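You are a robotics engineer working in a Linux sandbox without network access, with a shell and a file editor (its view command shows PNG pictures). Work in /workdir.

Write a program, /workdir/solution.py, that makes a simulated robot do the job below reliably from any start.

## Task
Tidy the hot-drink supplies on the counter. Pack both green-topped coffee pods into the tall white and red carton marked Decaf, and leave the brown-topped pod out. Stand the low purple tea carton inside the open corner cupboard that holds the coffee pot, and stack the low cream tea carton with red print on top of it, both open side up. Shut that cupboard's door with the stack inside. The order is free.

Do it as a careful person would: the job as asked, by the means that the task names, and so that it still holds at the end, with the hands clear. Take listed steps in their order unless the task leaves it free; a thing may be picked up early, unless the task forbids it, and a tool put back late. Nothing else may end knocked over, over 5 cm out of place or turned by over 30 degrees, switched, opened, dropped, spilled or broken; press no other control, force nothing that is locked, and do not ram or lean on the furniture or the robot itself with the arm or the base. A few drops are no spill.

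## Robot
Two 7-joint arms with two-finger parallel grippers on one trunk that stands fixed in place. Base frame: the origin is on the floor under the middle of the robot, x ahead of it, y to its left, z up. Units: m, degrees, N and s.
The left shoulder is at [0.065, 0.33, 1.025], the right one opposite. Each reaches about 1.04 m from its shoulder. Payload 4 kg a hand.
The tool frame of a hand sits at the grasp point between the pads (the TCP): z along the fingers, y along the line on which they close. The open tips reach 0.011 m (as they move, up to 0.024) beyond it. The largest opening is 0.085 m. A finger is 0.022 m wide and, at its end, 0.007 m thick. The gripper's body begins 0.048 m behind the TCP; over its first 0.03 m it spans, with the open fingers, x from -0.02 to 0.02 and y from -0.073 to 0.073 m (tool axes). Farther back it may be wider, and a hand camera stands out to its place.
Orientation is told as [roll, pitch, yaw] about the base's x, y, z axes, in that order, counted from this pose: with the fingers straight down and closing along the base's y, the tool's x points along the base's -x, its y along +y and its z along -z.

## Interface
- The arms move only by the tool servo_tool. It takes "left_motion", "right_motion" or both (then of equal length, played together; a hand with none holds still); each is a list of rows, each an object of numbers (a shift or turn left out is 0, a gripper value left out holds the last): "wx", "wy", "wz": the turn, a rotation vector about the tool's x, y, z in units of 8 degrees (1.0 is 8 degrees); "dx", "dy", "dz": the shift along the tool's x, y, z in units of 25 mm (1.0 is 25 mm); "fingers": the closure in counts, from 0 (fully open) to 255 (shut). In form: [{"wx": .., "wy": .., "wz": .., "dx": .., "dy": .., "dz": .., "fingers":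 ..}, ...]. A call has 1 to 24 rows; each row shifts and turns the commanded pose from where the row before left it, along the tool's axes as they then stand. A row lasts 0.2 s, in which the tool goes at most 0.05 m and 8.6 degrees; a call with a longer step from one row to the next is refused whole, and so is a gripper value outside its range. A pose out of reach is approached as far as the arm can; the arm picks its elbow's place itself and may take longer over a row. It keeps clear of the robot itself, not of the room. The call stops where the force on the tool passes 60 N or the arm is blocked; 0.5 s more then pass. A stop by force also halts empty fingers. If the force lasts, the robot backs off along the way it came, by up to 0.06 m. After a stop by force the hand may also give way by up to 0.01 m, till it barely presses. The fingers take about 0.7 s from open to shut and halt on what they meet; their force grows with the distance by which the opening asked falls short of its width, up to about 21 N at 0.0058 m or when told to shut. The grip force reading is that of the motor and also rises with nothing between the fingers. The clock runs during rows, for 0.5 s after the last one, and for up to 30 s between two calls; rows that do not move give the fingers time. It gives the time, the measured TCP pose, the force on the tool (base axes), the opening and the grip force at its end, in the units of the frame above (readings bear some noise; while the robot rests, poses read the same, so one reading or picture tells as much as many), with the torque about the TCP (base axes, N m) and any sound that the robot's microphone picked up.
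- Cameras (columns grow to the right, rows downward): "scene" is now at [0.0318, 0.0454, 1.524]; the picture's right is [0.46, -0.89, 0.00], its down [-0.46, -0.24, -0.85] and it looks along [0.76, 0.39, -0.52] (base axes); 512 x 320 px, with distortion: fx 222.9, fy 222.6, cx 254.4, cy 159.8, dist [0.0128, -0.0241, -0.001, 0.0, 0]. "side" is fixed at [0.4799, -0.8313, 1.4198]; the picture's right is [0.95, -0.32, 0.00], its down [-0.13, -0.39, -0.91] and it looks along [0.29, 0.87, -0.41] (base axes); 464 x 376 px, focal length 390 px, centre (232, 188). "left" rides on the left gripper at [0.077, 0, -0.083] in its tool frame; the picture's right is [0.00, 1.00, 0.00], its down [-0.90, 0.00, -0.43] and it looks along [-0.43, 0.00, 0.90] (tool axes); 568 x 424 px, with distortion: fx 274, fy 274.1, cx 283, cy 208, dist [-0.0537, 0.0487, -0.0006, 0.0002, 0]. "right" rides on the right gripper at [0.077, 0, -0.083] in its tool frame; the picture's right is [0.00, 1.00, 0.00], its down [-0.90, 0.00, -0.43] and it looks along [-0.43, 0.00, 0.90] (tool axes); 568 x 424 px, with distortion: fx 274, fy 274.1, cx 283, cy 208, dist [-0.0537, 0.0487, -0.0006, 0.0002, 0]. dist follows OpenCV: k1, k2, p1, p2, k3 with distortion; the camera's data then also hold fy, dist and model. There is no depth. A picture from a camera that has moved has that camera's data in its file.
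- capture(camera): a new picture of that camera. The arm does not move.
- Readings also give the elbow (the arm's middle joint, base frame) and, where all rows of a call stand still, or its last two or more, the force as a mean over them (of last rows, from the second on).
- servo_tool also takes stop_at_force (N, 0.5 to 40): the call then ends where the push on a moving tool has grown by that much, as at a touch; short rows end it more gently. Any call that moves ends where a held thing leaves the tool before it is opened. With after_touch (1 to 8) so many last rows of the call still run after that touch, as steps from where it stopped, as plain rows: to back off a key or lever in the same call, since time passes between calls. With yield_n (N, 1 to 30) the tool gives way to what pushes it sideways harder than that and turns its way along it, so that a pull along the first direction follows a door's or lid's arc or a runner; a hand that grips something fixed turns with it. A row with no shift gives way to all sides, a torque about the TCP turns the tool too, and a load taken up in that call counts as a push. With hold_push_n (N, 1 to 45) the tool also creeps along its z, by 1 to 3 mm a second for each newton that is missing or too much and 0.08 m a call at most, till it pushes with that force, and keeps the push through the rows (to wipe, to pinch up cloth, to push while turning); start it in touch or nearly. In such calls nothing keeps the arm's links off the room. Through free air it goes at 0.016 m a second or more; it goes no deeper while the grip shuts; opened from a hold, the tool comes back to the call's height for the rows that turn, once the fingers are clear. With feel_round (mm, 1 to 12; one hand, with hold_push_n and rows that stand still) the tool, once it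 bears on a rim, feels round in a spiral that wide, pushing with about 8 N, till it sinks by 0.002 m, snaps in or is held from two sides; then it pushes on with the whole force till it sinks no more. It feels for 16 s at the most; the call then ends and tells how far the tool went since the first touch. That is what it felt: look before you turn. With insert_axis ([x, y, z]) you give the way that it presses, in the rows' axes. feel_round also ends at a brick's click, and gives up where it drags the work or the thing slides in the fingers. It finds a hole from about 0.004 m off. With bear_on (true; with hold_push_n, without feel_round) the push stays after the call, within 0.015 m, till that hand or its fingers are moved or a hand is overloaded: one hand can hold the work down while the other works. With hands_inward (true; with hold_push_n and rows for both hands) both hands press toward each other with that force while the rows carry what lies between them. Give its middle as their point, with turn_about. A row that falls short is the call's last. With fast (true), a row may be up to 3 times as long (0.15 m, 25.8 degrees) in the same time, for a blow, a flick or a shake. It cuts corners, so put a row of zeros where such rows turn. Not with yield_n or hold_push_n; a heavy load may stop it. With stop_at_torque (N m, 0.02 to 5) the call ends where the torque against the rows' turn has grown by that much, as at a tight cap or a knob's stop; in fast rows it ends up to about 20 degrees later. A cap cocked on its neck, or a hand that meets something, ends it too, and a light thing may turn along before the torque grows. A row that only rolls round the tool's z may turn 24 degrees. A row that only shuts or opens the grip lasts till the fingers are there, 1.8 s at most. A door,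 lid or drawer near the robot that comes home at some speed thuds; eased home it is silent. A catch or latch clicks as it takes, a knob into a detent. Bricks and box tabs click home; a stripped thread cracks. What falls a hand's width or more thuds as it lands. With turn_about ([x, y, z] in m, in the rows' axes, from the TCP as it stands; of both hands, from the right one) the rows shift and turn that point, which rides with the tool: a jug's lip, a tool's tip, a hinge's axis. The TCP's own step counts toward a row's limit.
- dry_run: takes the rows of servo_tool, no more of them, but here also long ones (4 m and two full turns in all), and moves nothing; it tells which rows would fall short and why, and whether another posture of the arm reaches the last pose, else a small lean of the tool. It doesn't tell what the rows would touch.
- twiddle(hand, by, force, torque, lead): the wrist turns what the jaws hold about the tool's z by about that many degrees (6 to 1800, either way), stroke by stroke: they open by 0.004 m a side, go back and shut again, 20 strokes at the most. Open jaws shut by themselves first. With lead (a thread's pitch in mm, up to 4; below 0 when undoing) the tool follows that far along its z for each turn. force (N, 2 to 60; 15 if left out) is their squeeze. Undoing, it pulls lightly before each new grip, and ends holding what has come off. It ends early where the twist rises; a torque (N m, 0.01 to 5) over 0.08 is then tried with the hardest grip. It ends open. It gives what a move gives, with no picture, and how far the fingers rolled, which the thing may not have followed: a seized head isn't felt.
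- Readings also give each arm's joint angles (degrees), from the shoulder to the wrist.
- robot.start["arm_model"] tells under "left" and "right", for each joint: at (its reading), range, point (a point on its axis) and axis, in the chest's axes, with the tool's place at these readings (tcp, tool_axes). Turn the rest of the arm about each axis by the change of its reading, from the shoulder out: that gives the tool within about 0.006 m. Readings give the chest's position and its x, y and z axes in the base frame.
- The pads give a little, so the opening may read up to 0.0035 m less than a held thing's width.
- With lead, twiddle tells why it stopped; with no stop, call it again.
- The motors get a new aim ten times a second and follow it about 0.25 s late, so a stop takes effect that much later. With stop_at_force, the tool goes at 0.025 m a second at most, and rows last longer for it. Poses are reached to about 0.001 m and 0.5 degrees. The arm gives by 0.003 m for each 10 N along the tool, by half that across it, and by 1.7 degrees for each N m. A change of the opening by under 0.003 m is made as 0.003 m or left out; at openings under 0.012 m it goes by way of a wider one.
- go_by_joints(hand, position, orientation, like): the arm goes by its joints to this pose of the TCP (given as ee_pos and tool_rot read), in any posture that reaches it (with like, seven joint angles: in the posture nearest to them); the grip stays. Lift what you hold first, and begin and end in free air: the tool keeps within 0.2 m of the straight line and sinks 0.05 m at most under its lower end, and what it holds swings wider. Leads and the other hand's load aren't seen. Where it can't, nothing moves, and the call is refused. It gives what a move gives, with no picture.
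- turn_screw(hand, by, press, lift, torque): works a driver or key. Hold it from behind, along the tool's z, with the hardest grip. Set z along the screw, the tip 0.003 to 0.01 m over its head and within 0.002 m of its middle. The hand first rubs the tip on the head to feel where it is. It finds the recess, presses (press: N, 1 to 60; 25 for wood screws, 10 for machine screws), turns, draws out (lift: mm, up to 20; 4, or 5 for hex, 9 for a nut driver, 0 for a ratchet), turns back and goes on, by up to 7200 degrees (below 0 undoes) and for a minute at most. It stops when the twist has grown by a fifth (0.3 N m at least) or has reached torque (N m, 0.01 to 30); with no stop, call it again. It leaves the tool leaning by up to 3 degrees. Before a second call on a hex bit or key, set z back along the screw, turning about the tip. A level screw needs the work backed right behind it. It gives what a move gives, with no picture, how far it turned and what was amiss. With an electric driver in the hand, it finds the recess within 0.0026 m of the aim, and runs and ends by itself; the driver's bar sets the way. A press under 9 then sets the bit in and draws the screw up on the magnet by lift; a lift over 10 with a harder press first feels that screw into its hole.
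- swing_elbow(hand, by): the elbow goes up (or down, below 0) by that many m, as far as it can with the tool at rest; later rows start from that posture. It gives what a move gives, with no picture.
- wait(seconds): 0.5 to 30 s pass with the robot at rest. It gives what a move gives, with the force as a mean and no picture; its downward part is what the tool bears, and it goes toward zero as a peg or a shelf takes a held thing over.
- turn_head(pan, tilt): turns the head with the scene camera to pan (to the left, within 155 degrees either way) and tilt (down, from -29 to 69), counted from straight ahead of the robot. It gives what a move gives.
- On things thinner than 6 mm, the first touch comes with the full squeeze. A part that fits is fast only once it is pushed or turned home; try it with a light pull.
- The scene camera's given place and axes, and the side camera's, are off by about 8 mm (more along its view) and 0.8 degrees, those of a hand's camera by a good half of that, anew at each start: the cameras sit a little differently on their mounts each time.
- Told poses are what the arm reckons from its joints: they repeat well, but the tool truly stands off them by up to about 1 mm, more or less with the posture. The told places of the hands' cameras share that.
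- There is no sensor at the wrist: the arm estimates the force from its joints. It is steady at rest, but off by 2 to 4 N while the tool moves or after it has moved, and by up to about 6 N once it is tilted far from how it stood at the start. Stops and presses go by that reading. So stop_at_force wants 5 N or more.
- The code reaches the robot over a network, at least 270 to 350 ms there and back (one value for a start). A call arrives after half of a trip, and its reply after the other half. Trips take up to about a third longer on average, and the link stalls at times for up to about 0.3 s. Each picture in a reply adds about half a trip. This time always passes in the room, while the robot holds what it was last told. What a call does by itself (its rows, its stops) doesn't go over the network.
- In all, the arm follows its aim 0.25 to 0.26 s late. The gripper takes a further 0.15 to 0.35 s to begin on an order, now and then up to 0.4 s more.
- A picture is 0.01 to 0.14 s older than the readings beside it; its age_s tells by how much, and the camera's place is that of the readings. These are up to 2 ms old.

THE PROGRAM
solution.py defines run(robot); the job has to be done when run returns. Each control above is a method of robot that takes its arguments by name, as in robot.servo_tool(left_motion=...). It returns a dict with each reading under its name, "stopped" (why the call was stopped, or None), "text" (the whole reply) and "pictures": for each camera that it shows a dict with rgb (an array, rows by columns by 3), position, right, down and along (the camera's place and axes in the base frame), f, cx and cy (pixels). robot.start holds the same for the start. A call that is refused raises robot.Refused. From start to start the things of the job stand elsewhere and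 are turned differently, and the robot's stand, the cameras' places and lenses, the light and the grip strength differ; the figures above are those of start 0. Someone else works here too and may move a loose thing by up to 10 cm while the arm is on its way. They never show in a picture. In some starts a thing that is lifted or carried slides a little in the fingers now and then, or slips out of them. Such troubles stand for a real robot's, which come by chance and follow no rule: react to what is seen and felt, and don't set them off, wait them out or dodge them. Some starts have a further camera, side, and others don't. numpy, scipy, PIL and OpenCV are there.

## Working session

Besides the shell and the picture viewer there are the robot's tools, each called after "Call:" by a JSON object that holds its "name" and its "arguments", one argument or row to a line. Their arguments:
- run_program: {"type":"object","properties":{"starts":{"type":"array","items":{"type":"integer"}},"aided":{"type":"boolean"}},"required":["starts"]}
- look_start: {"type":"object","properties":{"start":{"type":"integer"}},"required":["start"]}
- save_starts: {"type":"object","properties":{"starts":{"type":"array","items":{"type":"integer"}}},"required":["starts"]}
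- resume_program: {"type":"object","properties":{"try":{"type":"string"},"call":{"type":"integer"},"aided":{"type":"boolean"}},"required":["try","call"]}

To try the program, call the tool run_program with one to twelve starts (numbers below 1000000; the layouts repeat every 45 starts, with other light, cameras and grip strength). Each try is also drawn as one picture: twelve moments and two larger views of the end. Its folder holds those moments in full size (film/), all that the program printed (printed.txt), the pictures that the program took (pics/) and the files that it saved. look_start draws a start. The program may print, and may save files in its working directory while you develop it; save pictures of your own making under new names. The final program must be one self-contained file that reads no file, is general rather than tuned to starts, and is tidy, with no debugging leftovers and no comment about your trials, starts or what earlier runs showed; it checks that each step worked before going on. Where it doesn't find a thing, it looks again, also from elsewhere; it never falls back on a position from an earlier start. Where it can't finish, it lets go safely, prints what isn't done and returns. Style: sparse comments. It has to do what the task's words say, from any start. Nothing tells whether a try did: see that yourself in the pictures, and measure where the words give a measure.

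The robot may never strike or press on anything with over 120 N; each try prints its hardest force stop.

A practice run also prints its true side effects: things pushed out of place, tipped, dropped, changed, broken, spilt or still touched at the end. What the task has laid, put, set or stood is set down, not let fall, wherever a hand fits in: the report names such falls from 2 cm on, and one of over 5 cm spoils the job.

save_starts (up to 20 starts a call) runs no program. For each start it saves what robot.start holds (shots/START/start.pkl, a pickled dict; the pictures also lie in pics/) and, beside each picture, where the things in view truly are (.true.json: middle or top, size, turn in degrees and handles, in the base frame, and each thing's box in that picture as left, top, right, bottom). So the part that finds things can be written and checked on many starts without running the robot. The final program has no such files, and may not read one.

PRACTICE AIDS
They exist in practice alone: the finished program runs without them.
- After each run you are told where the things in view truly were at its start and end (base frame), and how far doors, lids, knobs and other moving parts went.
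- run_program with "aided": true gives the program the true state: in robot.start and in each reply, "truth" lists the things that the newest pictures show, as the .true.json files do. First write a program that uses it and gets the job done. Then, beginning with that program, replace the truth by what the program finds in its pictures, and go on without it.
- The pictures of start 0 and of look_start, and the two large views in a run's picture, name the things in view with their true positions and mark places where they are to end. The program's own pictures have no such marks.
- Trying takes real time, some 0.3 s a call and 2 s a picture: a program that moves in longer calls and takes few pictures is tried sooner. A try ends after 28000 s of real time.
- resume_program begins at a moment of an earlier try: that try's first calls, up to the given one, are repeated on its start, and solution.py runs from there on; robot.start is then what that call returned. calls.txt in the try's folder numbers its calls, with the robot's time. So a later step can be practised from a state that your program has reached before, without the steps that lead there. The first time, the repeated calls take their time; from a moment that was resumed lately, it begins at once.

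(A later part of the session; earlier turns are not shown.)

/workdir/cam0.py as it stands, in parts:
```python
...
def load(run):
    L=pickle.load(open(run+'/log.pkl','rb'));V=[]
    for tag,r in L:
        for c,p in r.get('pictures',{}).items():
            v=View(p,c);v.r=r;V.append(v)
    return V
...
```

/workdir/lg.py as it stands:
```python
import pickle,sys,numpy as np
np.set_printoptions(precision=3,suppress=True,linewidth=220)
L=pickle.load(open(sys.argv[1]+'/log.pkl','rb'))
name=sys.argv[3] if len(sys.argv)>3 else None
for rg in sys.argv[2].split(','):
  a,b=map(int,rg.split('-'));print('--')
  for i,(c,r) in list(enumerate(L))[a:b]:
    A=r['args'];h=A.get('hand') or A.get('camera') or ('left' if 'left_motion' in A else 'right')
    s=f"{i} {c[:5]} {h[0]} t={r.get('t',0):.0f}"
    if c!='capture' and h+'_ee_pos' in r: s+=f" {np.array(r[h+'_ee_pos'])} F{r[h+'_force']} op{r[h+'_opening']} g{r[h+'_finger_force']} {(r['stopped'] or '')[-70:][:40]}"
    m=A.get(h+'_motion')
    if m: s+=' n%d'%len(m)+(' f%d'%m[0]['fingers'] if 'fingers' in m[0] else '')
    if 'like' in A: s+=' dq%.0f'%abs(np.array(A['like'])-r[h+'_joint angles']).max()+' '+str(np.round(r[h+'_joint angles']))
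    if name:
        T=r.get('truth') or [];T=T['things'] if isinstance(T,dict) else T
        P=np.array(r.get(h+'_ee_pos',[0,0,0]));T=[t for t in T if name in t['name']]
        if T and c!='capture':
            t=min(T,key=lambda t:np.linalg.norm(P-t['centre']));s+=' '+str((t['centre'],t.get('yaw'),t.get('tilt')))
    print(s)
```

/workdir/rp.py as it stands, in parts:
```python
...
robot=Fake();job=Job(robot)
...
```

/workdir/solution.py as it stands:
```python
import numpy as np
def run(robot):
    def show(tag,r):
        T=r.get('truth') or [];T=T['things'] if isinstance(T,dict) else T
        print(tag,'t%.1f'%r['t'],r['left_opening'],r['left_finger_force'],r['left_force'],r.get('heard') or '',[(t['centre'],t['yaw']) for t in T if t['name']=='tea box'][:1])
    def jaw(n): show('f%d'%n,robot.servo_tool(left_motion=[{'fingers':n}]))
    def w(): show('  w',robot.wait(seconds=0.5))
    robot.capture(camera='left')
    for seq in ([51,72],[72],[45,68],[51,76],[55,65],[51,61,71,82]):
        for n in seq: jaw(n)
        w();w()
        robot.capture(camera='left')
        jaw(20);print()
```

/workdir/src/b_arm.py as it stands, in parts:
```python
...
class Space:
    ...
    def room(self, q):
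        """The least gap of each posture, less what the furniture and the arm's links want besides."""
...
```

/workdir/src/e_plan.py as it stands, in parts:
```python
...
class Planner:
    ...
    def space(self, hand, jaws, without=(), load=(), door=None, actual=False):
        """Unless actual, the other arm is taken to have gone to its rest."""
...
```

```bash
cd /workdir; python lg.py runs/020_start11 216-232 "garage door" | cut -c1-260; echo; for s in 2 3 4 6 10; do n=$(grep " door left\| door right" runs/020_start$s/printed.txt | head -1 | sed 's/^\[\([0-9]*\).*/\1/'); echo start $s; python lg.py runs/020_start$s $((n-1))-$((n+13)) | grep go_by | cut -c1-260; done
```

```text
--
216 servo l t=633 [0.459 0.455 1.168] F[1.9, -2.8, -1.8] op0.0846 g0.0  n8 ([0.338, 0.635, 1.098], None, None)
217 captu l t=0
218 servo l t=640 [0.31  0.33  1.301] F[0.4, 0.4, -1.7] op0.0846 g0.1  n13 ([0.338, 0.635, 1.098], None, None)
219 servo l t=645 [0.311 0.33  1.3  ] F[0.5, 0.4, -2.0] op0.0 g32.2  n1 f255 ([0.338, 0.635, 1.098], None, None)
220 go_by l t=649 [0.157 0.383 1.309] F[0.1, -2.4, -1.1] op0.0 g32.1  arm on something outside); the commande dq17 [ 41. -45. -21.  96.  38. 111. -28.] ([0.338, 0.635, 1.098], None, None)
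221 servo l t=654 [0.492 0.379 1.102] F[1.4, -3.8, -0.1] op0.0 g32.6  n20 ([0.338, 0.635, 1.098], None, None)
222 servo l t=657 [0.492 0.379 1.102] F[1.8, -4.1, 0.1] op0.085 g0.0  n1 f0 ([0.338, 0.635, 1.098], None, None)
223 captu l t=0
224 servo l t=662 [0.31  0.331 1.3  ] F[0.6, -0.6, -2.6] op0.085 g0.1  n20 ([0.338, 0.635, 1.098], None, None)
225 servo l t=669 [0.31  0.331 1.3  ] F[-0.2, -0.6, -2.2] op0.0 g31.9  n1 f255 ([0.338, 0.635, 1.098], None, None)
226 servo l t=675 [0.117 0.53  1.169] F[1.6, -3.3, -0.7] op0.0 g31.8  n24 ([0.338, 0.635, 1.098], None, None)
227 servo l t=678 [0.177 0.589 1.121] F[-1.0, -0.9, -0.1] op0.0 g32.3  n8 ([0.338, 0.635, 1.098], None, None)
228 servo l t=680 [0.195 0.568 1.12 ] F[0.7, -1.7, -1.8] op0.0 g32.2  n4 ([0.338, 0.635, 1.098], None, None)
229 servo l t=686 [0.361 0.442 1.12 ] F[-1.0, -2.3, -0.5] op0.0 g32.3  n24 ([0.431, 0.579, 1.098], None, None)
230 servo l t=691 [0.567 0.434 1.119] F[-0.8, -1.8, -1.6] op0.0 g32.1  n24 ([0.547, 0.586, 1.098], None, None)
231 servo l t=696 [0.31  0.329 1.301] F[0.7, -0.7, -1.0] op0.0 g32.1  n17 ([0.547, 0.586, 1.098], None, None)

start 2
193 go_by l t=606 [0.31 0.33 1.3 ] F[-1.0, 1.3, -1.1] op0.0852 g0.2  dq2 [ 31. -22.  12.  80.  13.  98. -15.]
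start 3
147 go_by l t=449 [0.309 0.329 1.3  ] F[0.2, -1.2, -0.2] op0.0852 g0.2  dq0 [  3. -21.   1.  80.   1.  96.  -1.]
149 go_by l t=456 [0.185 0.388 1.259] F[0.6, -2.0, -0.1] op0.0 g26.5  dq0 [  4. -42.  -8.  99.  20.  96.  16.]
150 go_by l t=489 [0.093 0.491 1.198] F[-0.5, -0.6, -0.8] op0.0 g26.7  dq0 [ 11. -70.  -3. 116.  34.  93.  44.]
151 go_by l t=491 [0.173 0.542 1.12 ] F[-1.3, -0.1, 1.5] op0.0 g26.5  dq0 [ 24. -77.  18. 128.  42.  76.  69.]
start 4
start 6
start 10
149 go_by l t=507 [0.376 0.406 1.3  ] F[-2.3, -3.4, 0.6] op0.0 g16.5  dq0 [ 45. -39.  32.  95.  15.  68.  -2.]
150 go_by l t=509 [0.312 0.448 1.131] F[0.3, -3.4, 1.6] op0.0 g16.7  dq1 [ 25. -42.  38. 120.  10.  58.  18.]
151 go_by l t=511 [0.225 0.393 1.154] F[-1.1, -2.9, 1.0] op0.0 g15.6  dq0 [  2. -58.  18. 126.   2.  64.  19.]
152 go_by l t=514 [0.03  0.53  1.049] F[-0.7, -2.4, 1.3] op0.0 g16.4  dq0 [ -9. -81.  37. 125.  29.  83.  49.]
153 go_by l t=516 [0.178 0.639 1.12 ] F[-3.0, -2.7, 0.1] op0.0 g16.0  dq1 [  6. -60.  52. 120.  25.  53.  24.]
```

```bash
cd /workdir; cat src/a_geom.py src/b_arm.py
```

```text
"""Packs the decaf pods, stacks the tea cartons in the corner cupboard and shuts its door."""
import itertools
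from dataclasses import dataclass
from functools import cached_property

import cv2
import numpy as np
from scipy import ndimage
from scipy.optimize import least_squares
from scipy.spatial.transform import Rotation

HANDS = ("left", "right")
UP = np.array([0.0, 0.0, 1.0])
FINGERS_DOWN = np.diag([-1.0, 1.0, -1.0])
FULL_OPENING = 0.085
LIFT = 0.045
CAMERA_AT = np.array([0.077, 0.0, -0.083])
SIGHT = np.array([-0.28, 0.0, 0.96])

COUNTER_Z = 0.89
SHELF_Z = 0.91
TEA_SIZE = np.array([0.14, 0.066, 0.078])
DECAF_SIZE = np.array([0.078, 0.078, 0.15])
POD_SIZE = np.array([0.049, 0.049, 0.04])
LID_RADIUS = 0.0232
GRANITE_TINT = np.array([1.1, 1.0, 0.78])
SURE = 1.3

# The cupboard's frame: origin under the middle of its sill, x into it, y to the left.
OPENING_Y = (-0.175, 0.17)
OPENING_TOP = 1.29
HINGE = (-0.016, 0.188)
DOOR_WIDTH = 0.376
DOOR_FACES = (-0.003, 0.017)
DOOR_Z = (0.897, 1.304)
DOOR_OPEN = np.radians(95)
STACK_SPOT = (0.105, -0.055)
# The worktop's frame: origin at the right end of the diagonal edge, x toward the tiled wall.
WORKTOP = (-0.37, -0.146, -np.pi / 4)
WORKTOP_OUTLINE = np.array([(0, -0.733), (0, 0), (-0.28, 0.28), (-0.95, 0.28), (-0.95, 0.87), (0.02, 0.87),
                            (0.02, 0.5), (0.315, 0.2), (0.597, 0.2), (0.597, -0.733)])
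# Places to look at, in the worktop's frame: x, y, height, and the hand's swerve and pitch in degrees.
STATIONS = [(0.2, -0.12, 0, -30, 40), (0.38, -0.35, 0.06, -35, 15), (0.2, -0.5, 0, -25, 40), (0.42, -0.55, 0.08, -10, 15),
            (0.2, -0.55, 0, 15, 40), (0.38, -0.3, 0.06, 25, 15), (0.2, -0.15, 0, 35, 40)]
MORE_STATIONS = [(0.5, -0.15, 0, -10, 25), (0.45, -0.6, 0, -45, 35), (0.5, -0.55, 0, 10, 45), (0.1, -0.35, 0, 0, 60),
                 (0.35, -0.3, 0, 0, 55), (0.3, 0.05, 0, 10, 40), (0.0, 0.3, 0, 45, 45)]


class Failed(Exception):
    """A step did not work out."""


def other_hand(hand):
    return HANDS[1 - HANDS.index(hand)]


def heading(angle):
    return np.array([np.cos(angle), np.sin(angle), 0.0])


def bearing(vector):
    return np.arctan2(vector[1], vector[0])


def wrap(angle, period=2 * np.pi):
    return (angle + period / 2) % period - period / 2


def turn(rotvec):
    return Rotation.from_rotvec(rotvec).as_matrix()


def rotvec_of(matrix):
    return Rotation.from_matrix(matrix).as_rotvec()


def aim(yaw, pitch, roll=0.0):
    """Tool axes for fingers that point along yaw and pitch below level, with the camera on top."""
    z = heading(yaw) * np.cos(pitch) - UP * np.sin(pitch)
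    y = heading(yaw - np.pi / 2)
    return np.column_stack([np.cross(y, z), y, z]) @ turn(UP * roll)


class Pose:
    def __init__(self, p, R):
        self.p, self.R = np.asarray(p, float), np.asarray(R, float)

    @staticmethod
    def flat(x, y, yaw, z=0.0):
        return Pose((x, y, z), turn(UP * yaw))

    @property
    def yaw(self):
        return bearing(self.R[:, 0])

    def __call__(self, points):
        return np.asarray(points, float) @ self.R.T + self.p

    def __mul__(self, other):
        return Pose(self(other.p), self.R @ other.R)

    def inv(self):
        return Pose(-self.p @ self.R, self.R.T)

    def shifted(self, by):
        return Pose(self.p + by, self.R)

    def gap(self, other):
        return np.linalg.norm(other.p - self.p), np.linalg.norm(rotvec_of(self.R.T @ other.R))

    def steps_to(self, other, shift, angle):
        distance, twist = self.gap(other)
        n = max(1, int(np.ceil(max(distance / shift, twist / angle))))
        w = rotvec_of(self.R.T @ other.R)
        return [Pose(self.p + (other.p - self.p) * k / n, self.R @ turn(w * k / n)) for k in range(1, n + 1)]


def block(frame, xs, ys, zs, rounding=0.0):
    """An upright obstacle as a row: centre, yaw, half sizes, radius of its upright edges."""
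    low, high = np.transpose([xs, ys, zs])
    return np.r_[frame((low + high) / 2), frame.yaw, (high - low) / 2 - [rounding, rounding, 0], rounding]


def post(centre, radius, half_height):
    return np.r_[centre, 0, 0, 0, half_height, radius]


def clearance(blocks, centres, radii):
    """The least gap between each set of balls (..., n, 3) and the blocks."""
    x, y, z = np.moveaxis(np.asarray(centres, np.float32), -1, 0)
    least = np.full(x.shape, 9, np.float32)
    for cx, cy, cz, yaw, hx, hy, hz, rounding in np.asarray(blocks, np.float32):
        c, s = np.cos(yaw), np.sin(yaw)
        u = abs((x - cx) * c + (y - cy) * s) - hx
        v = abs((y - cy) * c - (x - cx) * s) - hy
        flat = np.hypot(np.maximum(u, 0), np.maximum(v, 0)) + np.minimum(np.maximum(u, v), 0) - rounding
        w = abs(z - cz) - hz
        np.minimum(least, np.hypot(np.maximum(flat, 0), np.maximum(w, 0)) + np.minimum(np.maximum(flat, w), 0), out=least)
    return (least - radii).min(-1)


class Room:
    """The fitted furniture, placed by where the cupboard is seen to be."""

    def __init__(self, cupboard, door_angle=DOOR_OPEN):
        self.cupboard = cupboard
        self.worktop = cupboard * Pose.flat(*WORKTOP)
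        self.door_angle = door_angle

    def door(self, angle=None):
        """The door's frame: x from the hinge to the free edge, y toward its inner face."""
        return self.cupboard * Pose.flat(*HINGE, -np.pi / 2 - (self.door_angle if angle is None else angle))

    def door_blocks(self, angle=None):
        door = self.door(angle)
        return [block(door, (0, DOOR_WIDTH), DOOR_FACES, DOOR_Z),
                block(door, (0.322, 0.358), (-0.04, 0), (0.98, 1.02))]

    def blocks(self):
        c, w = self.cupboard, self.worktop
        return [block(c, (0, 0.45), (-0.2, 0.2), (0.8, SHELF_Z)),
                block(c, (0, 0.45), (OPENING_Y[1], 0.3), (0.8, 1.35)),
                block(c, (0, 0.45), (-0.225, OPENING_Y[0]), (0.8, 1.35)),
                block(c, (0.19, 0.45), (-0.02, 0.2), (0.8, 1.12)),
                block(c, (-0.022, 0.45), (-0.225, 0.3), (OPENING_TOP, 2.2)),
                block(c, (-0.06, 0), (-0.24, -0.14), (1.33, 1.37)),
                block(w, (0.315, 0.7), (0.195, 0.23), (0.8, 1.35)),
                block(w, (0.595, 0.9), (-2, 0.6), (0.5, 2.2)),
                block(w, (0.29, 0.7), (-0.36, 0.2), (1.295, 2.2)),
                block(w, (0.03, 0.7), (-1.5, -0.76), (0.5, 0.93)),
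                block(w, (0.1, 0.7), (-1.5, -0.75), (1.59, 2.2)),
                block(w, (-0.7, -0.1), (0.32, 0.9), (1.31, 1.72)),
                block(w, (-0.265, -0.225), (0.27, 0.33), (1.36, 1.66)),
                block(w, (-1.0, 0.03), (0.465, 0.9), (1.295, 2.2))]

    def inset(self, points):
        """How far each point lies within the worktop's outline."""
        outline = np.float32(WORKTOP_OUTLINE)
        local = self.worktop.inv()(points).reshape(-1, 3)
        return np.array([cv2.pointPolygonTest(outline, (float(x), float(y)), True) for x, y, _ in local])


class Thing:
    """A loose thing; its pose lies at its middle, with z toward its lid or open side."""

    def __init__(self, kind, pose):
        self.kind, self.pose = kind, pose
        self.is_pod = kind in ("green", "brown")
        self.name = kind + (" pod" if self.is_pod else " carton")
        self.size = POD_SIZE if self.is_pod else DECAF_SIZE if kind == "decaf" else TEA_SIZE

    @property
    def upright(self):
        return self.pose.R[2, 2] > 0.9

    @property
    def top(self):
        return self.pose(UP * self.size[2] / 2)

    def block(self):
        if self.is_pod:
            return post(self.pose.p, *((0.0245, 0.02) if self.upright else (0.031, 0.026)))
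        level = np.argmin(abs(self.pose.R[2]))
        frame = Pose.flat(*self.pose.p[:2], bearing(self.pose.R[:, level]), self.pose.p[2])
        half = abs(frame.R.T @ self.pose.R) @ self.size / 2
        return block(frame, *np.c_[-half, half])

    def balls(self, tool):
        """Its shape as balls in the frame of the tool that holds it."""
        if self.is_pod:
            local = np.array([(0, 0, 0.003, 0.025)])
        else:
            reach = self.size / 2 - 0.012
            local = np.array([(*(reach * (x, y, z)), 0.014) for x in np.linspace(-1, 1, 5) for y in (-1, 1) for z in (-1, 1)]
                             + [(x, 0, 0, 0.033) for x in (-0.037, 0, 0.037)])
        return np.c_[(tool.inv() * self.pose)(local[:, :3]), local[:, 3]]


def hand_balls(opening):
    """The wrist, gripper and hand camera as balls (x, y, z, radius) in the tool's frame."""
    tip = 0.011 + 0.013 * np.sqrt(max(0.0, 1 - opening / FULL_OPENING))
    balls = [(0, 0, z, 0.041) for z in (-0.26, -0.22, -0.18, -0.14, -0.11)]
    balls += [(0.082, 0, -0.096, 0.033), (-0.043, 0, -0.118, 0.024), (0, 0, -0.074, 0.026)]
    for side in (-1, 1):
        y = side * opening / 2
        balls += [(0.06, side * 0.024, -0.157, 0.03), (0, side * 0.044, -0.076, 0.026),
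                  (0, y + side * 0.012, tip - 0.06, 0.02), (0, y + side * 0.006, tip - 0.036, 0.013)]
        balls += [(x, y + side * 0.0035, z, 0.0055) for x in (-0.007, 0.007) for z in (tip - 0.004, tip - 0.017)]
    return np.array(balls)


class Arm:
    """Kinematics of one arm; every method takes a batch of postures."""

    def __init__(self, start, hand):
        model = start["arm_model"][hand]
        chest = Pose(start["chest position"], np.transpose(start["chest axes"]))
        self.at, self.limits = np.radians(model["at"]), np.radians(model["range"]).T
        self.points = chest(model["point"])
        self.axes = model["axis"] @ chest.R.T
        self.axes /= np.linalg.norm(self.axes, axis=1, keepdims=True)
        self.skews = np.array([np.cross(np.eye(3), axis) for axis in self.axes])
        self.tool = chest * Pose(model["tcp"], Rotation.from_matrix(np.transpose(model["tool_axes"])).as_matrix())
        self.shoulder = np.r_[self.points[0, :2], self.points[1, 2]]
        self.random = np.random.default_rng(0)

    def forward(self, q):
        change = np.atleast_2d(q) - self.at
        n = len(change)
        sin, versin = np.sin(change)[..., None, None], 1 - np.cos(change)[..., None, None]
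        R, t = np.tile(np.eye(3), (n, 1, 1)), np.zeros((n, 3))
        points, axes = np.empty((2, n, 7, 3))
        for i, K in enumerate(self.skews):
            points[:, i], axes[:, i] = R @ self.points[i] + t, R @ self.axes[i]
            R = R @ (np.eye(3) + sin[:, i] * K + versin[:, i] * (K @ K))
            t = points[:, i] - R @ self.points[i]
        return R @ self.tool.p + t, R @ self.tool.R, points, axes

    def pose(self, q):
        p, R, _, _ = self.forward(q)
        return Pose(p[0], R[0])

    def converge(self, q, error, rows, iterations):
        """Damped least-norm steps on the chosen rows of the tool's shift and turn."""
        q = np.array(q, float, ndmin=2)
        weight = np.array([1, 1, 1, 0.3, 0.3, 0.3])[rows]
        for k in range(iterations + 1):
            p, R, points, axes = self.forward(q)
            e = error(p, R)[:, rows] * weight
            if k == iterations:
                return q, np.linalg.norm(e, axis=1)
            Jt = np.concatenate([np.cross(axes, p[:, None] - points), axes], 2)[..., rows] * weight
            step = (Jt @ np.linalg.solve(Jt.transpose(0, 2, 1) @ Jt + 2e-4 * np.eye(len(rows)), e[..., None]))[..., 0]
            step *= 0.45 / np.maximum(0.45, abs(step).max(1, keepdims=True))
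            q = np.clip(q + step, self.limits[0] + 0.04, self.limits[1] - 0.04)

    def solve(self, p, R, q, iterations):
        def error(at, axes):
            return np.c_[p - at, rotvec_of(R @ axes.transpose(0, 2, 1))]
        return self.converge(q, error, list(range(6)), iterations)

    def level(self, q, up, z):
        """The nearest postures that keep the tool's vector up upright, with the tool at height z."""
        def error(at, axes):
            return np.c_[(z - at[:, 2])[:, None] * UP, np.cross(axes @ up, UP)]
        return self.converge(q, error, [2, 3, 4], 6)

    def postures(self, poses, near, count):
        """Postures that reach the poses, with the index of the pose that each reaches."""
        index = np.repeat(np.arange(len(poses)), count)
        p, R = np.array([pose.p for pose in poses])[index], np.array([pose.R for pose in poses])[index]
        out = p - 0.3 * R[:, :, 2] - self.shoulder
        seeds = self.random.normal([0, 0.3, 0, 1.5, 0, 0.5, 0], [0.7, 0.4, 0.8, 0.3, 1.3, 0.8, 1.0], (len(p), 7))
        seeds[:, 0] += np.arctan2(out[:, 1], out[:, 0]) * np.sign(self.axes[0, 2])
        seeds[::count] = near
        within = np.linalg.norm(out, axis=1) < 0.76
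        if not within.any():
            return seeds[:0], index[:0]
        q, error = self.solve(p[within], R[within], np.clip(seeds[within], *self.limits), 22)
        return q[error < 3e-4], index[within][error < 3e-4]

    def link_balls(self, points):
        upper = points[:, None, 1] + np.linspace(0.3, 1, 5)[:, None] * (points[:, None, 3] - points[:, None, 1])
        fore = points[:, None, 3] + np.linspace(0.2, 1, 5)[:, None] * (points[:, None, 5] - points[:, None, 3])
        return np.concatenate([upper, fore], 1), np.array([0.06, 0.055, 0.06, 0.065, 0.072, 0.06, 0.05, 0.045, 0.05, 0.056])

    def balls(self, q, opening):
        p, R, points, _ = self.forward(q)
        centres, radii = self.link_balls(points)
        hand = hand_balls(opening)
        return np.r_[np.c_[centres[0], radii], np.c_[Pose(p[0], R[0])(hand[:, :3]), hand[:, 3]]]

    def blocks(self, q):
        """This arm as an obstacle for the other one."""
        p, R, points, _ = self.forward(q)
        centres, radii = self.link_balls(points)
        hand = Pose(p[0], R[0])([(0, 0, -0.23), (0.025, 0, -0.16), (0.035, 0, -0.09), (0, 0, -0.03)])
        return [post(c, r, r) for c, r in zip([*centres[0], *hand], [*radii, 0.05, 0.08, 0.085, 0.065])]

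    def strain(self, q):
        """Grows near joint limits and singular postures."""
        slack = np.minimum(q - self.limits[0], self.limits[1] - q)
        return ((np.maximum(0, 1 - slack / 0.3) ** 2).sum(1) + 0.6 * np.maximum(0, 1 - abs(q[:, 5]) / 0.4)
                + np.maximum(0, 1 - q[:, 3] / 0.5))

    def trace(self, path, shift, angle):
        """The tool's poses along a path of postures, in even steps."""
        p, R, _, _ = self.forward(path)
        twists = np.linalg.norm(rotvec_of(R[:-1].transpose(0, 2, 1) @ R[1:]), axis=1)
        gone = np.r_[0, np.maximum(np.linalg.norm(np.diff(p, axis=0), axis=1) / shift, twists / angle).cumsum()]
        marks = np.linspace(0, gone[-1], int(gone[-1]) + 2)[1:]
        return [Pose(*pose) for pose in zip(*self.forward(np.transpose([np.interp(marks, gone, joint) for joint in path.T]))[:2])]


class Space:
    """The room that one arm has: obstacles, the hand's shape and what it holds."""

    def __init__(self, arm, furniture, loose, opening, load=()):
        self.arm, self.furniture, self.loose = arm, furniture, loose
        self.hand = hand_balls(opening)
        self.tool = np.array([*self.hand, *load])

    def room(self, q):
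        """The least gap of each posture, less what the furniture and the arm's links want besides."""
        p, R, points, _ = self.arm.forward(q)
        links, link_radii = self.arm.link_balls(points)
        tool = p[:, None] + self.tool[:, :3] @ R.transpose(0, 2, 1)
        centres, radii = np.concatenate([links, tool], 1), np.r_[link_radii + 0.008, self.tool[:, 3]]
        own = len(link_radii) + len(self.hand)
        trunk = [post(self.arm.shoulder - 0.14 * UP, 0.06, 0.2), post((-0.02, 0, 1.2), 0.11, 0.45)]
        folded = np.linalg.norm(tool[:, 2:8, None] - links[:, None, :4], axis=-1).min((1, 2)) - 0.11
        return np.min([clearance(self.furniture, centres, radii) - 0.008, clearance(self.loose, centres, radii),
                       (centres[:, :own, 2] - radii[:own]).min(1) - COUNTER_Z + 0.004, folded,
                       clearance(trunk[:1], centres[:, 7:], radii[7:]), clearance(trunk[1:], centres, radii)], 0)

    def track(self, q, legs):
        """Follows straight legs (a list of poses for each posture); gives the ends, least room and strain."""
        least, strain = self.room(q), self.arm.strain(q)
        for goals in zip(*legs):
            p0, R0, _, _ = self.arm.forward(q)
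            shift = np.array([goal.p for goal in goals]) - p0
            w = rotvec_of(R0.transpose(0, 2, 1) @ np.array([goal.R for goal in goals]))
            n = int(np.ceil(max(np.linalg.norm(shift, axis=1).max() / 0.02, np.linalg.norm(w, axis=1).max() / 0.1, 1)))
            for k in range(1, n + 1):
                q, error = self.arm.solve(p0 + shift * k / n, R0 @ turn(w * k / n), q, 3)
                least = np.minimum(least, np.where(error < 1e-3, self.room(q), -1))
                strain = np.maximum(strain, self.arm.strain(q))
        return q, least, strain

    def route(self, q0, q1, margin, up=None, over=None):
        """Postures from q0 to q1. With up, the load stays upright, and over(places, axes) tells where it may go."""
        arm = self.arm
        ends, tips = self.room([q0, q1]) - 0.003, arm.forward([q0, q1])[0]

        def legs(starts, stops):
            starts, stops = np.broadcast_arrays(np.atleast_2d(starts), np.atleast_2d(stops))
            n = int(np.clip(abs(stops - starts).max() / 0.04, 4, 70))
            paths, good = np.linspace(starts, stops, n, axis=1), np.ones((len(starts), n), bool)
            if up is not None:
                heights = np.linspace(arm.forward(starts)[0][:, 2], arm.forward(stops)[0][:, 2], n, axis=1)
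                upright, error = arm.level(paths.reshape(-1, 7), up, heights.ravel())
                paths[:, 1:-1], good = upright.reshape(paths.shape)[:, 1:-1], error.reshape(good.shape) < 0.006
                good[:, 1:] &= abs(np.diff(paths, axis=1)).max(2) < 0.3
            tcp, axes, _, _ = arm.forward(paths.reshape(-1, 7))
            wanted = np.minimum(margin, (ends + 0.15 * np.linalg.norm(tcp[:, None] - tips, axis=2)).min(1))
            free = (self.room(paths.reshape(-1, 7)) >= wanted) & (over(tcp, axes) if over else True)
            length = (abs(np.diff(paths, axis=1)).max(2) + 3 * np.linalg.norm(np.diff(tcp.reshape(-1, n, 3), axis=1), axis=2)).sum(1)
            return paths, np.where((good & free.reshape(good.shape)).all(1), length, np.inf)

        def leaves(tree):
            return np.array([length for length, _ in tree]), np.array([path[-1] for _, path in tree])

        trees, tried = ([(0.0, q0[None])], [(0.0, q1[None])]), set()
        for spread in (0, 0.25, 0.5, 0.5, 0.7, 0.7, 0.9):
            share = np.clip(arm.random.uniform(-0.2, 1.2, (120, 1)), 0, 1)
            vias = q0 + share * (q1 - q0) + arm.random.normal(0, spread, (120, 7)) * arm.random.uniform(0.3, 1, (120, 1))
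            vias = np.clip(vias, arm.limits[0] + 0.3, arm.limits[1] - 0.3)
            if up is not None:
                heights = tips[0, 2] + share[:, 0] * (tips[1, 2] - tips[0, 2]) + arm.random.uniform(0, 0.25 * spread, 120)
                vias = arm.level(vias, up, heights)[0]
            vias = vias[self.room(vias) > min(margin, ends.min())]
            for tree in trees if spread and len(vias) else ():
                gone, nodes = leaves(tree)
                parent = (0.5 * gone[:, None] + 2 * abs(nodes[:, None] - vias).max(2)).argmin(0)
                tree += [(gone[i] + length, np.vstack([tree[i][1], path]))
                         for i, path, length in zip(parent, *legs(nodes[parent], vias)) if length < np.inf]
            (out, out_nodes), (back, back_nodes) = map(leaves, trees)
            guess = out[:, None] + 3 * abs(out_nodes[:, None] - back_nodes).max(2) + back
            pairs = [pair for pair in zip(*np.unravel_index(np.argsort(guess, axis=None)[:900], guess.shape)) if pair not in tried][:80]
            if pairs:
                tried.update(pairs)
                i, j = np.transpose(pairs)
                across, length = legs(out_nodes[i], back_nodes[j])
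                k = np.argmin(out[i] + length + back[j])
                if length[k] < np.inf:
                    return np.vstack([trees[0][i[k]][1], across[k], trees[1][j[k]][1][::-1]])
        return None

    def corners(self, path):
        """Drops the postures that lie on the straight way between their neighbours."""
        kept, i = [], 0
        tcp = self.arm.forward(path)[0]
        while i < len(path) - 1:
            for j in range(len(path) - 1, i, -1):
                chord = path[j] - path[i]
                share = np.clip((path[i:j + 1] - path[i]) @ chord / (chord @ chord + 1e-12), 0, 1)
                straight = path[i] + share[:, None] * chord
                if abs(straight - path[i:j + 1]).max() < 0.05 and \
                        abs(self.arm.forward(straight)[0] - tcp[i:j + 1]).max() < 0.007:
                    break
            kept.append(path[j])
            i = j
        return kept
```

```bash
cd /workdir; cat > x1.py <<'E'
L=robot.L
for i in (218,219,220): print(i,L[i][0],L[i][1]['left_joint angles'],L[i][1]['left_elbow'],L[i][1]['left_ee_pos'],{k:np.round(v,2) for k,v in L[i][1]['args'].items() if k in('like','position')})
print(L[220][1]['text'][:700])
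sp=job.planner.space('left',0,actual=True)
q0=np.radians(L[219][1]['left_joint angles']);q1=np.radians(L[220][1]['args']['like']);qs=np.radians(L[220][1]['left_joint angles'])
print('plan',sp.room(np.linspace(q0,q1,10)));print('actual',sp.room(np.linspace(q0,qs,10)))
print(job.scene.room.worktop.p, np.degrees(job.body.arms['left'].limits))
for k in (226,227,228,229,230): print(k,L[k][1]['left_joint angles'],L[k][1]['left_elbow'],sp.room(np.radians(L[k][1]['left_joint angles'])))
E
python rp.py runs/020_start11 220 x1.py | tail -22
```

```text
left_joint angles: [41.0, -44.8, -20.8, 95.7, 38.4, 110.9, -27.8]
left_elbow: [-0.1611, 0.5299, 1.322]
right_ee_pos: [0.3097, -0.4187, 1.3002]
right_tool_rot: [0.0, 25.1, 179.7]
right_force: [-0.2, 0.4, -0.5]
right_moment: [0.04, 0.13, 0.01]
right_opening: 0.085
right_finger_force: 0.1
right_joint angles: [7.3, -20.6, 19.5, 78.7, 1.6, 96.2, 12.8]
right_elbow: [-0.084, -0.354, 1.4191]
the left upper arm leant on something, up to 75 N
chest position: [0.0001, 0.0, 1.0248]
chest axes: [[1.0, 0.0, 0.0], [0.0, 
plan [0.076 0.063 0.053 0.044 0.037 0.032 0.028 0.028 0.034 0.048]
actual [ 0.076  0.065  0.054  0.043  0.032  0.021  0.01  -0.001 -0.011 -0.022]
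[0.461 0.277 0.   ] [[-175. -126. -175.    2. -175. -117. -175.]
 [ 175.  126.  175.  145.  175.  117.  175.]]
226 [0.9, -69.1, 16.6, 120.2, 29.8, 76.7, -2.2] [-0.332, 0.3421, 1.177] [0.036]
227 [14.9, -71.9, 33.8, 125.5, 39.3, 64.9, -2.9] [-0.3239, 0.4389, 1.159] [0.011]
228 [14.4, -69.5, 31.1, 128.7, 38.7, 61.5, -7.5] [-0.3191, 0.4342, 1.1751] [-0.005]
229 [-7.6, -31.9, -3.6, 135.5, 34.9, 31.4, -47.1] [-0.162, 0.3059, 1.382] [0.066]
230 [-26.3, 7.0, -38.4, 110.4, 67.1, 45.1, -91.1] [0.099, 0.3572, 1.4429] [0.118]
```

```bash
cd /workdir; cat > t30.py <<'E'
import pickle,glob,numpy as np,gc
np.set_printoptions(precision=2,suppress=True,linewidth=200)
n=0
for f in sorted(glob.glob('runs/0[12]*/log.pkl')):
    try: L=pickle.load(open(f,'rb'))
    except Exception as e: continue
    last={}
    for i,(c,r) in enumerate(L):
        A=r.get('args') or {}
        if c=='go_by_joints' and 'like' in A:
            h=A['hand'];q=np.array(r[h+'_joint angles']);d=np.array(A['like'])-q;n+=1
            if abs(d).max()>5: print(f[5:-8],i,h,'from',np.round(last.get(h,[0])),'like',np.round(A['like']),'got',np.round(q),np.round(A['position'],2),(r['stopped'] or '')[:60])
        for h in('left','right'):
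            if h+'_joint angles' in r: last[h]=np.array(r[h+'_joint angles'])
    del L;gc.collect()
print(n)
E
python t30.py
```

```text
010_start0 1 left from [ -2.  25.  -6.  90.  70.  55. -99.] like [ 15. -40. -30. 139.  83.  99. -73.] got [ 10.  18.  21. 100.  63.  82. -69.] [0.19 0.49 1.35] stopped (left hand): the arm was blocked (hand on something 
014_start0 8 right from [ 40.  19.  11.  88. -30.  41.  61.] like [ 16.  17.  38.  92. -24.   9.  73.] got [ 14.  17.  35.  91. -19.   9.  68.] [ 0.73 -0.51  1.22] 
014_start0 10 right from [ -3.  35.  47.  75. -25.   3.  78.] like [ -6.  41.  71.  99. -35.  -1.  69.] got [ -6.  41.  71.  99. -29.  -1.  63.] [ 0.37 -0.96  1.13] 
014_start0 11 right from [ -6.  41.  71.  99. -29.  -1.  63.] like [-33.  20.  56.  95. -42.   4.  95.] got [-34.  20.  54.  95. -36.   4.  90.] [ 0.18 -1.01  1.22] 
014_start0 15 right from [-24.  49.  55.  88. -24. -17.  96.] like [-46.  61.  60.  74.   7. -41.  97.] got [-68.  49.   9.  73.   2. -39. 144.] [ 0.33 -1.18  1.16] 
014_start0 27 right from [ -13.   -2.  -45.  111. -139. -105.  105.] like [ -14.  -10.  -37.  102. -166. -107.  114.] got [  -9.  -10.  -33.  102. -166. -107.  113.] [ 0.21 -0.33  1.14] 
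014_start0 31 right from [ -14.   -8.  -68.  117. -152. -115.  124.] like [  -4.   -4.  -43.  105. -172. -114.   99.] got [ -10.   -4.  -47.  104. -172. -114.  100.] [ 0.15 -0.29  1.13] 
014_start0 32 right from [ -10.   -4.  -47.  104. -172. -114.  100.] like [ -19.   -1.  -18.   79. -172.  -99.   92.] got [ -26.   -0.  -25.   79. -172.  -99.   92.] [ 0.37 -0.38  1.2 ] 
014_start0 35 right from [ -26.  -42.  -16.   75. -165. -115.   74.] like [ -36.  -15.  -36.   87. -146.  -85.  100.] got [ -30.  -14.  -33.   87. -145.  -87.   98.] [ 0.36 -0.46  1.3 ] 
014_start0 41 right from [   5.  -27.  -35.  112. -119.  -85.   40.] like [  34.  -46.  -20.  120. -100.  -95.   43.] got [  54.  -41.  -19.  120.  -95. -114.   41.] [ 0.22 -0.48  1.41] 
014_start0 42 right from [  54.  -41.  -19.  120.  -95. -114.   41.] like [  81.  -56.   14.  121.  -95. -114.   63.] got [ 66. -53.  17. 121. -99. -98.  66.] [ 0.33 -0.58  1.26] 
014_start0 43 right from [ 66. -53.  17. 121. -99. -98.  66.] like [  55.  -40.   -2.  119. -107. -114.   34.] got [  45.  -40.   -3.  119. -109. -106.   36.] [ 0.24 -0.53  1.31] 
014_start0 44 right from [  45.  -40.   -3.  119. -109. -106.   36.] like [ 36. -36.  25. 142. -80. -76.  43.] got [ 30. -35.  23. 142. -79. -71.  42.] [ 0.31 -0.63  1.23] 
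014_start0 48 right from [ -7. -19. -27. 142. -65. -15.  76.] like [-16. -36. -54. 142. -44. -33. 100.] got [ 47. -11. -27. 142. -69. -72. 130.] [ 0.39 -0.12  1.27] 
014_start0 50 right from [ 61. -32. -18. 142. -39. -95. 152.] like [  80.  -50.  -32.  142.  -48. -110.  167.] got [ -84.  -43.   35.  143.   51. -100.  -26.] [ 0.08 -0.4   1.53] 
015_start0 16 left from [ -48.  -25.  -18.   86.  116.  -56. -111.] like [-21. -22. -14.  92.  84.  -5. -80.] got [-16. -22. -11.  92.  82.  -2. -77.] [0.5  0.32 1.62] 
015_start24 3 right from [  2. -26. -13. 128.  36.  21. -71.] like [ 15.   4.  17. 133.  45. -39. -31.] got [  7.   4.   9. 132.  44. -38. -30.] [ 0.58 -0.21  1.14] 
015_start24 91 right from [  15.   30.    7.   92. -110.   20.  116.] like [  32.   33.   11.   82. -111.   -2.  103.] got [  32.   33.   11.   82. -118.   -2.  111.] [ 0.79 -0.02  1.11] 
015_start5 261 left from [   1.    9.   18.  119.  103.   14. -115.] like [-31.   2. -13. 112.  53.  14. -58.] got [-19.   2.  -0. 113.  50.  13. -56.] [0.57 0.56 1.15] 
019_start14 616 right from [   1.   23.  -40.  129.  124.   66. -143.] like [  20.  -18.   27.  128.  154.  -24. -136.] got [  15.  -17.   24.  128.  148.  -25. -129.] [ 0.46 -0.33  1.11] 
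019_start26 186 left from [ 18.  51.  -4.  62.  68.  23. -70.] like [  4.  40.  -7.  80.  84.   0. -73.] got [  8.  43.  -5.  75.  75.   6. -68.] [0.86 0.2  1.03] stopped (left hand): the held thing left the tool; the comma
019_start26 190 left from [  4.  30. -12.  88.  74.   8. -66.] like [  9.  22.   3.  98.  96.  -5. -83.] got [  9.  22.   3.  99.  91.  -5. -78.] [0.75 0.23 1.09] 
019_start26 191 left from [  9.  22.   3.  99.  91.  -5. -78.] like [   4.   -9.    3.  124.  130.  -28. -114.] got [   9.   -9.    7.  124.  131.  -27. -115.] [0.49 0.21 1.11] 
019_start26 350 left from [   4.  -50.  -29.  128.    3.   64. -103.] like [  19.  -81.   12.  122.   29.   85. -123.] got [ -2. -74.  28. 122.  17.  74. -96.] [0.12 0.49 1.14] 
019_start26 359 left from [ 19. -34. -22. 112.  13. 100.  48.] like [-28. -87.  24. 128.  54.  79.  67.] got [-51. -71.  46. 128.  34.  53.  97.] [-0.12  0.57  1.1 ] 
019_start40 246 left from [ 31. -35.  22. 123.  62.  54. -12.] like [ 34. -84. -13. 128.  27.  71.  49.] got [ 67. -66. -40. 127.  39.  99.   7.] [0.16 0.37 1.21] 
019_start40 247 left from [ 67. -66. -40. 127.  39.  99.   7.] like [ 16. -83.   3. 128.  63.  84.  55.] got [-27. -69.  35. 128.  25.  39. 104.] [0.06 0.62 1.21] 
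019_start5 129 left from [ 32.  32.   8.  84.  67.  16. -66.] like [-20.  -1.  -8. 117. 123. -38. -99.] got [-13.  -1.  -1. 117. 122. -38. -99.] [0.53 0.27 1.11] 
019_start5 245 left from [ 31.  48.   5.  56.  56.  42. -72.] like [ 37.  30.  33.  97.  95.   4. -73.] got [ 34.  29.  27.  97.  98.   7. -74.] [0.77 0.24 1.07] 
019_start5 283 left from [ 15.  44.  -6.  63.  65.  25. -69.] like [ -9.  25. -17.  99.  96.  -3. -96.] got [ -7.  24. -14.  99.  90.  -4. -91.] [0.75 0.24 1.08] 
019_start5 284 left from [ -7.  24. -14.  99.  90.  -4. -91.] like [-37.  -1. -25. 116. 123. -38. -99.] got [-31.  -1. -18. 117. 122. -38. -99.] [0.53 0.27 1.11] 
019_start5 397 left from [ 25.  31.  13.  86.  73.  12. -90.] like [-14.  -1.  -3. 117. 123. -38. -99.] got [ -7.  -2.   4. 117. 122. -37. -99.] [0.53 0.27 1.11] 
019_start5 510 left from [ -2.  21.  -9.  97.  87.  -5. -83.] like [-35.  -1. -22. 116. 123. -38. -99.] got [-27.  -1. -15. 117. 122. -38. -99.] [0.53 0.27 1.11] 
019_start5 621 left from [ -0.  27. -27.  98.  92.   8. -89.] like [-25.  -1. -13. 117. 123. -38. -99.] got [-19.  -1.  -7. 117. 123. -37. -99.] [0.53 0.27 1.11] 
019_start5 846 right from [  39.   22.   14.  122.  130.   44. -156.] like [  42.  -14.   45.  124.  159.  -20. -142.] got [  36.  -12.   41.  124.  153.  -20. -136.] [ 0.51 -0.32  1.11] 
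019_start5 949 left from [ 36.  18.  30. 110.  97. -28. -86.] like [ 35.  17.  54. 119.  86.  -8. -97.] got [ 31.  16.  48. 118.  88.  -6. -98.] [0.62 0.45 1.04] 
019_start5 950 left from [ 31.  16.  48. 118.  88.  -6. -98.] like [  38.   29.   73.  118.   82.  -21. -101.] got [ 36.  26.  68. 118.  82. -17. -99.] [0.61 0.52 1.02] 
019_start5 951 left from [ 36.  26.  68. 118.  82. -17. -99.] like [  41.   43.   89.  121.   78.  -36. -106.] got [  41.   38.   85.  122.   77.  -30. -103.] [0.59 0.55 1.01] 
019_start8 190 left from [ 19. -69.  -5. 128. -10.  70. -31.] like [  7. -85.  19. 128.  21.  77. -44.] got [-14. -75.  36. 128.   6.  70. -12.] [0.12 0.47 1.11] 
020_start11 220 left from [ 37. -23.  14.  80.  16.  99. -19.] like [ 24. -58. -17.  99.  35.  99. -11.] got [ 41. -45. -21.  96.  38. 111. -28.] [0.12 0.41 1.32] stopped (left hand): the arm was blocked (upper arm on somet
020_start4 155 right from [   1.   23.  -39.  128.  123.   65. -143.] like [  20.  -18.   28.  128.  152.  -24. -134.] got [  15.  -17.   24.  128.  147.  -24. -129.] [ 0.47 -0.33  1.11] 
020_start6 109 left from [ 17.  20.  31. 112.  83. -13. -86.] like [  18.   15.   30.  116.   92.   -0. -101.] got [ 14.  14.  26. 116.  79.   1. -88.] [0.63 0.45 1.04] 
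405
```

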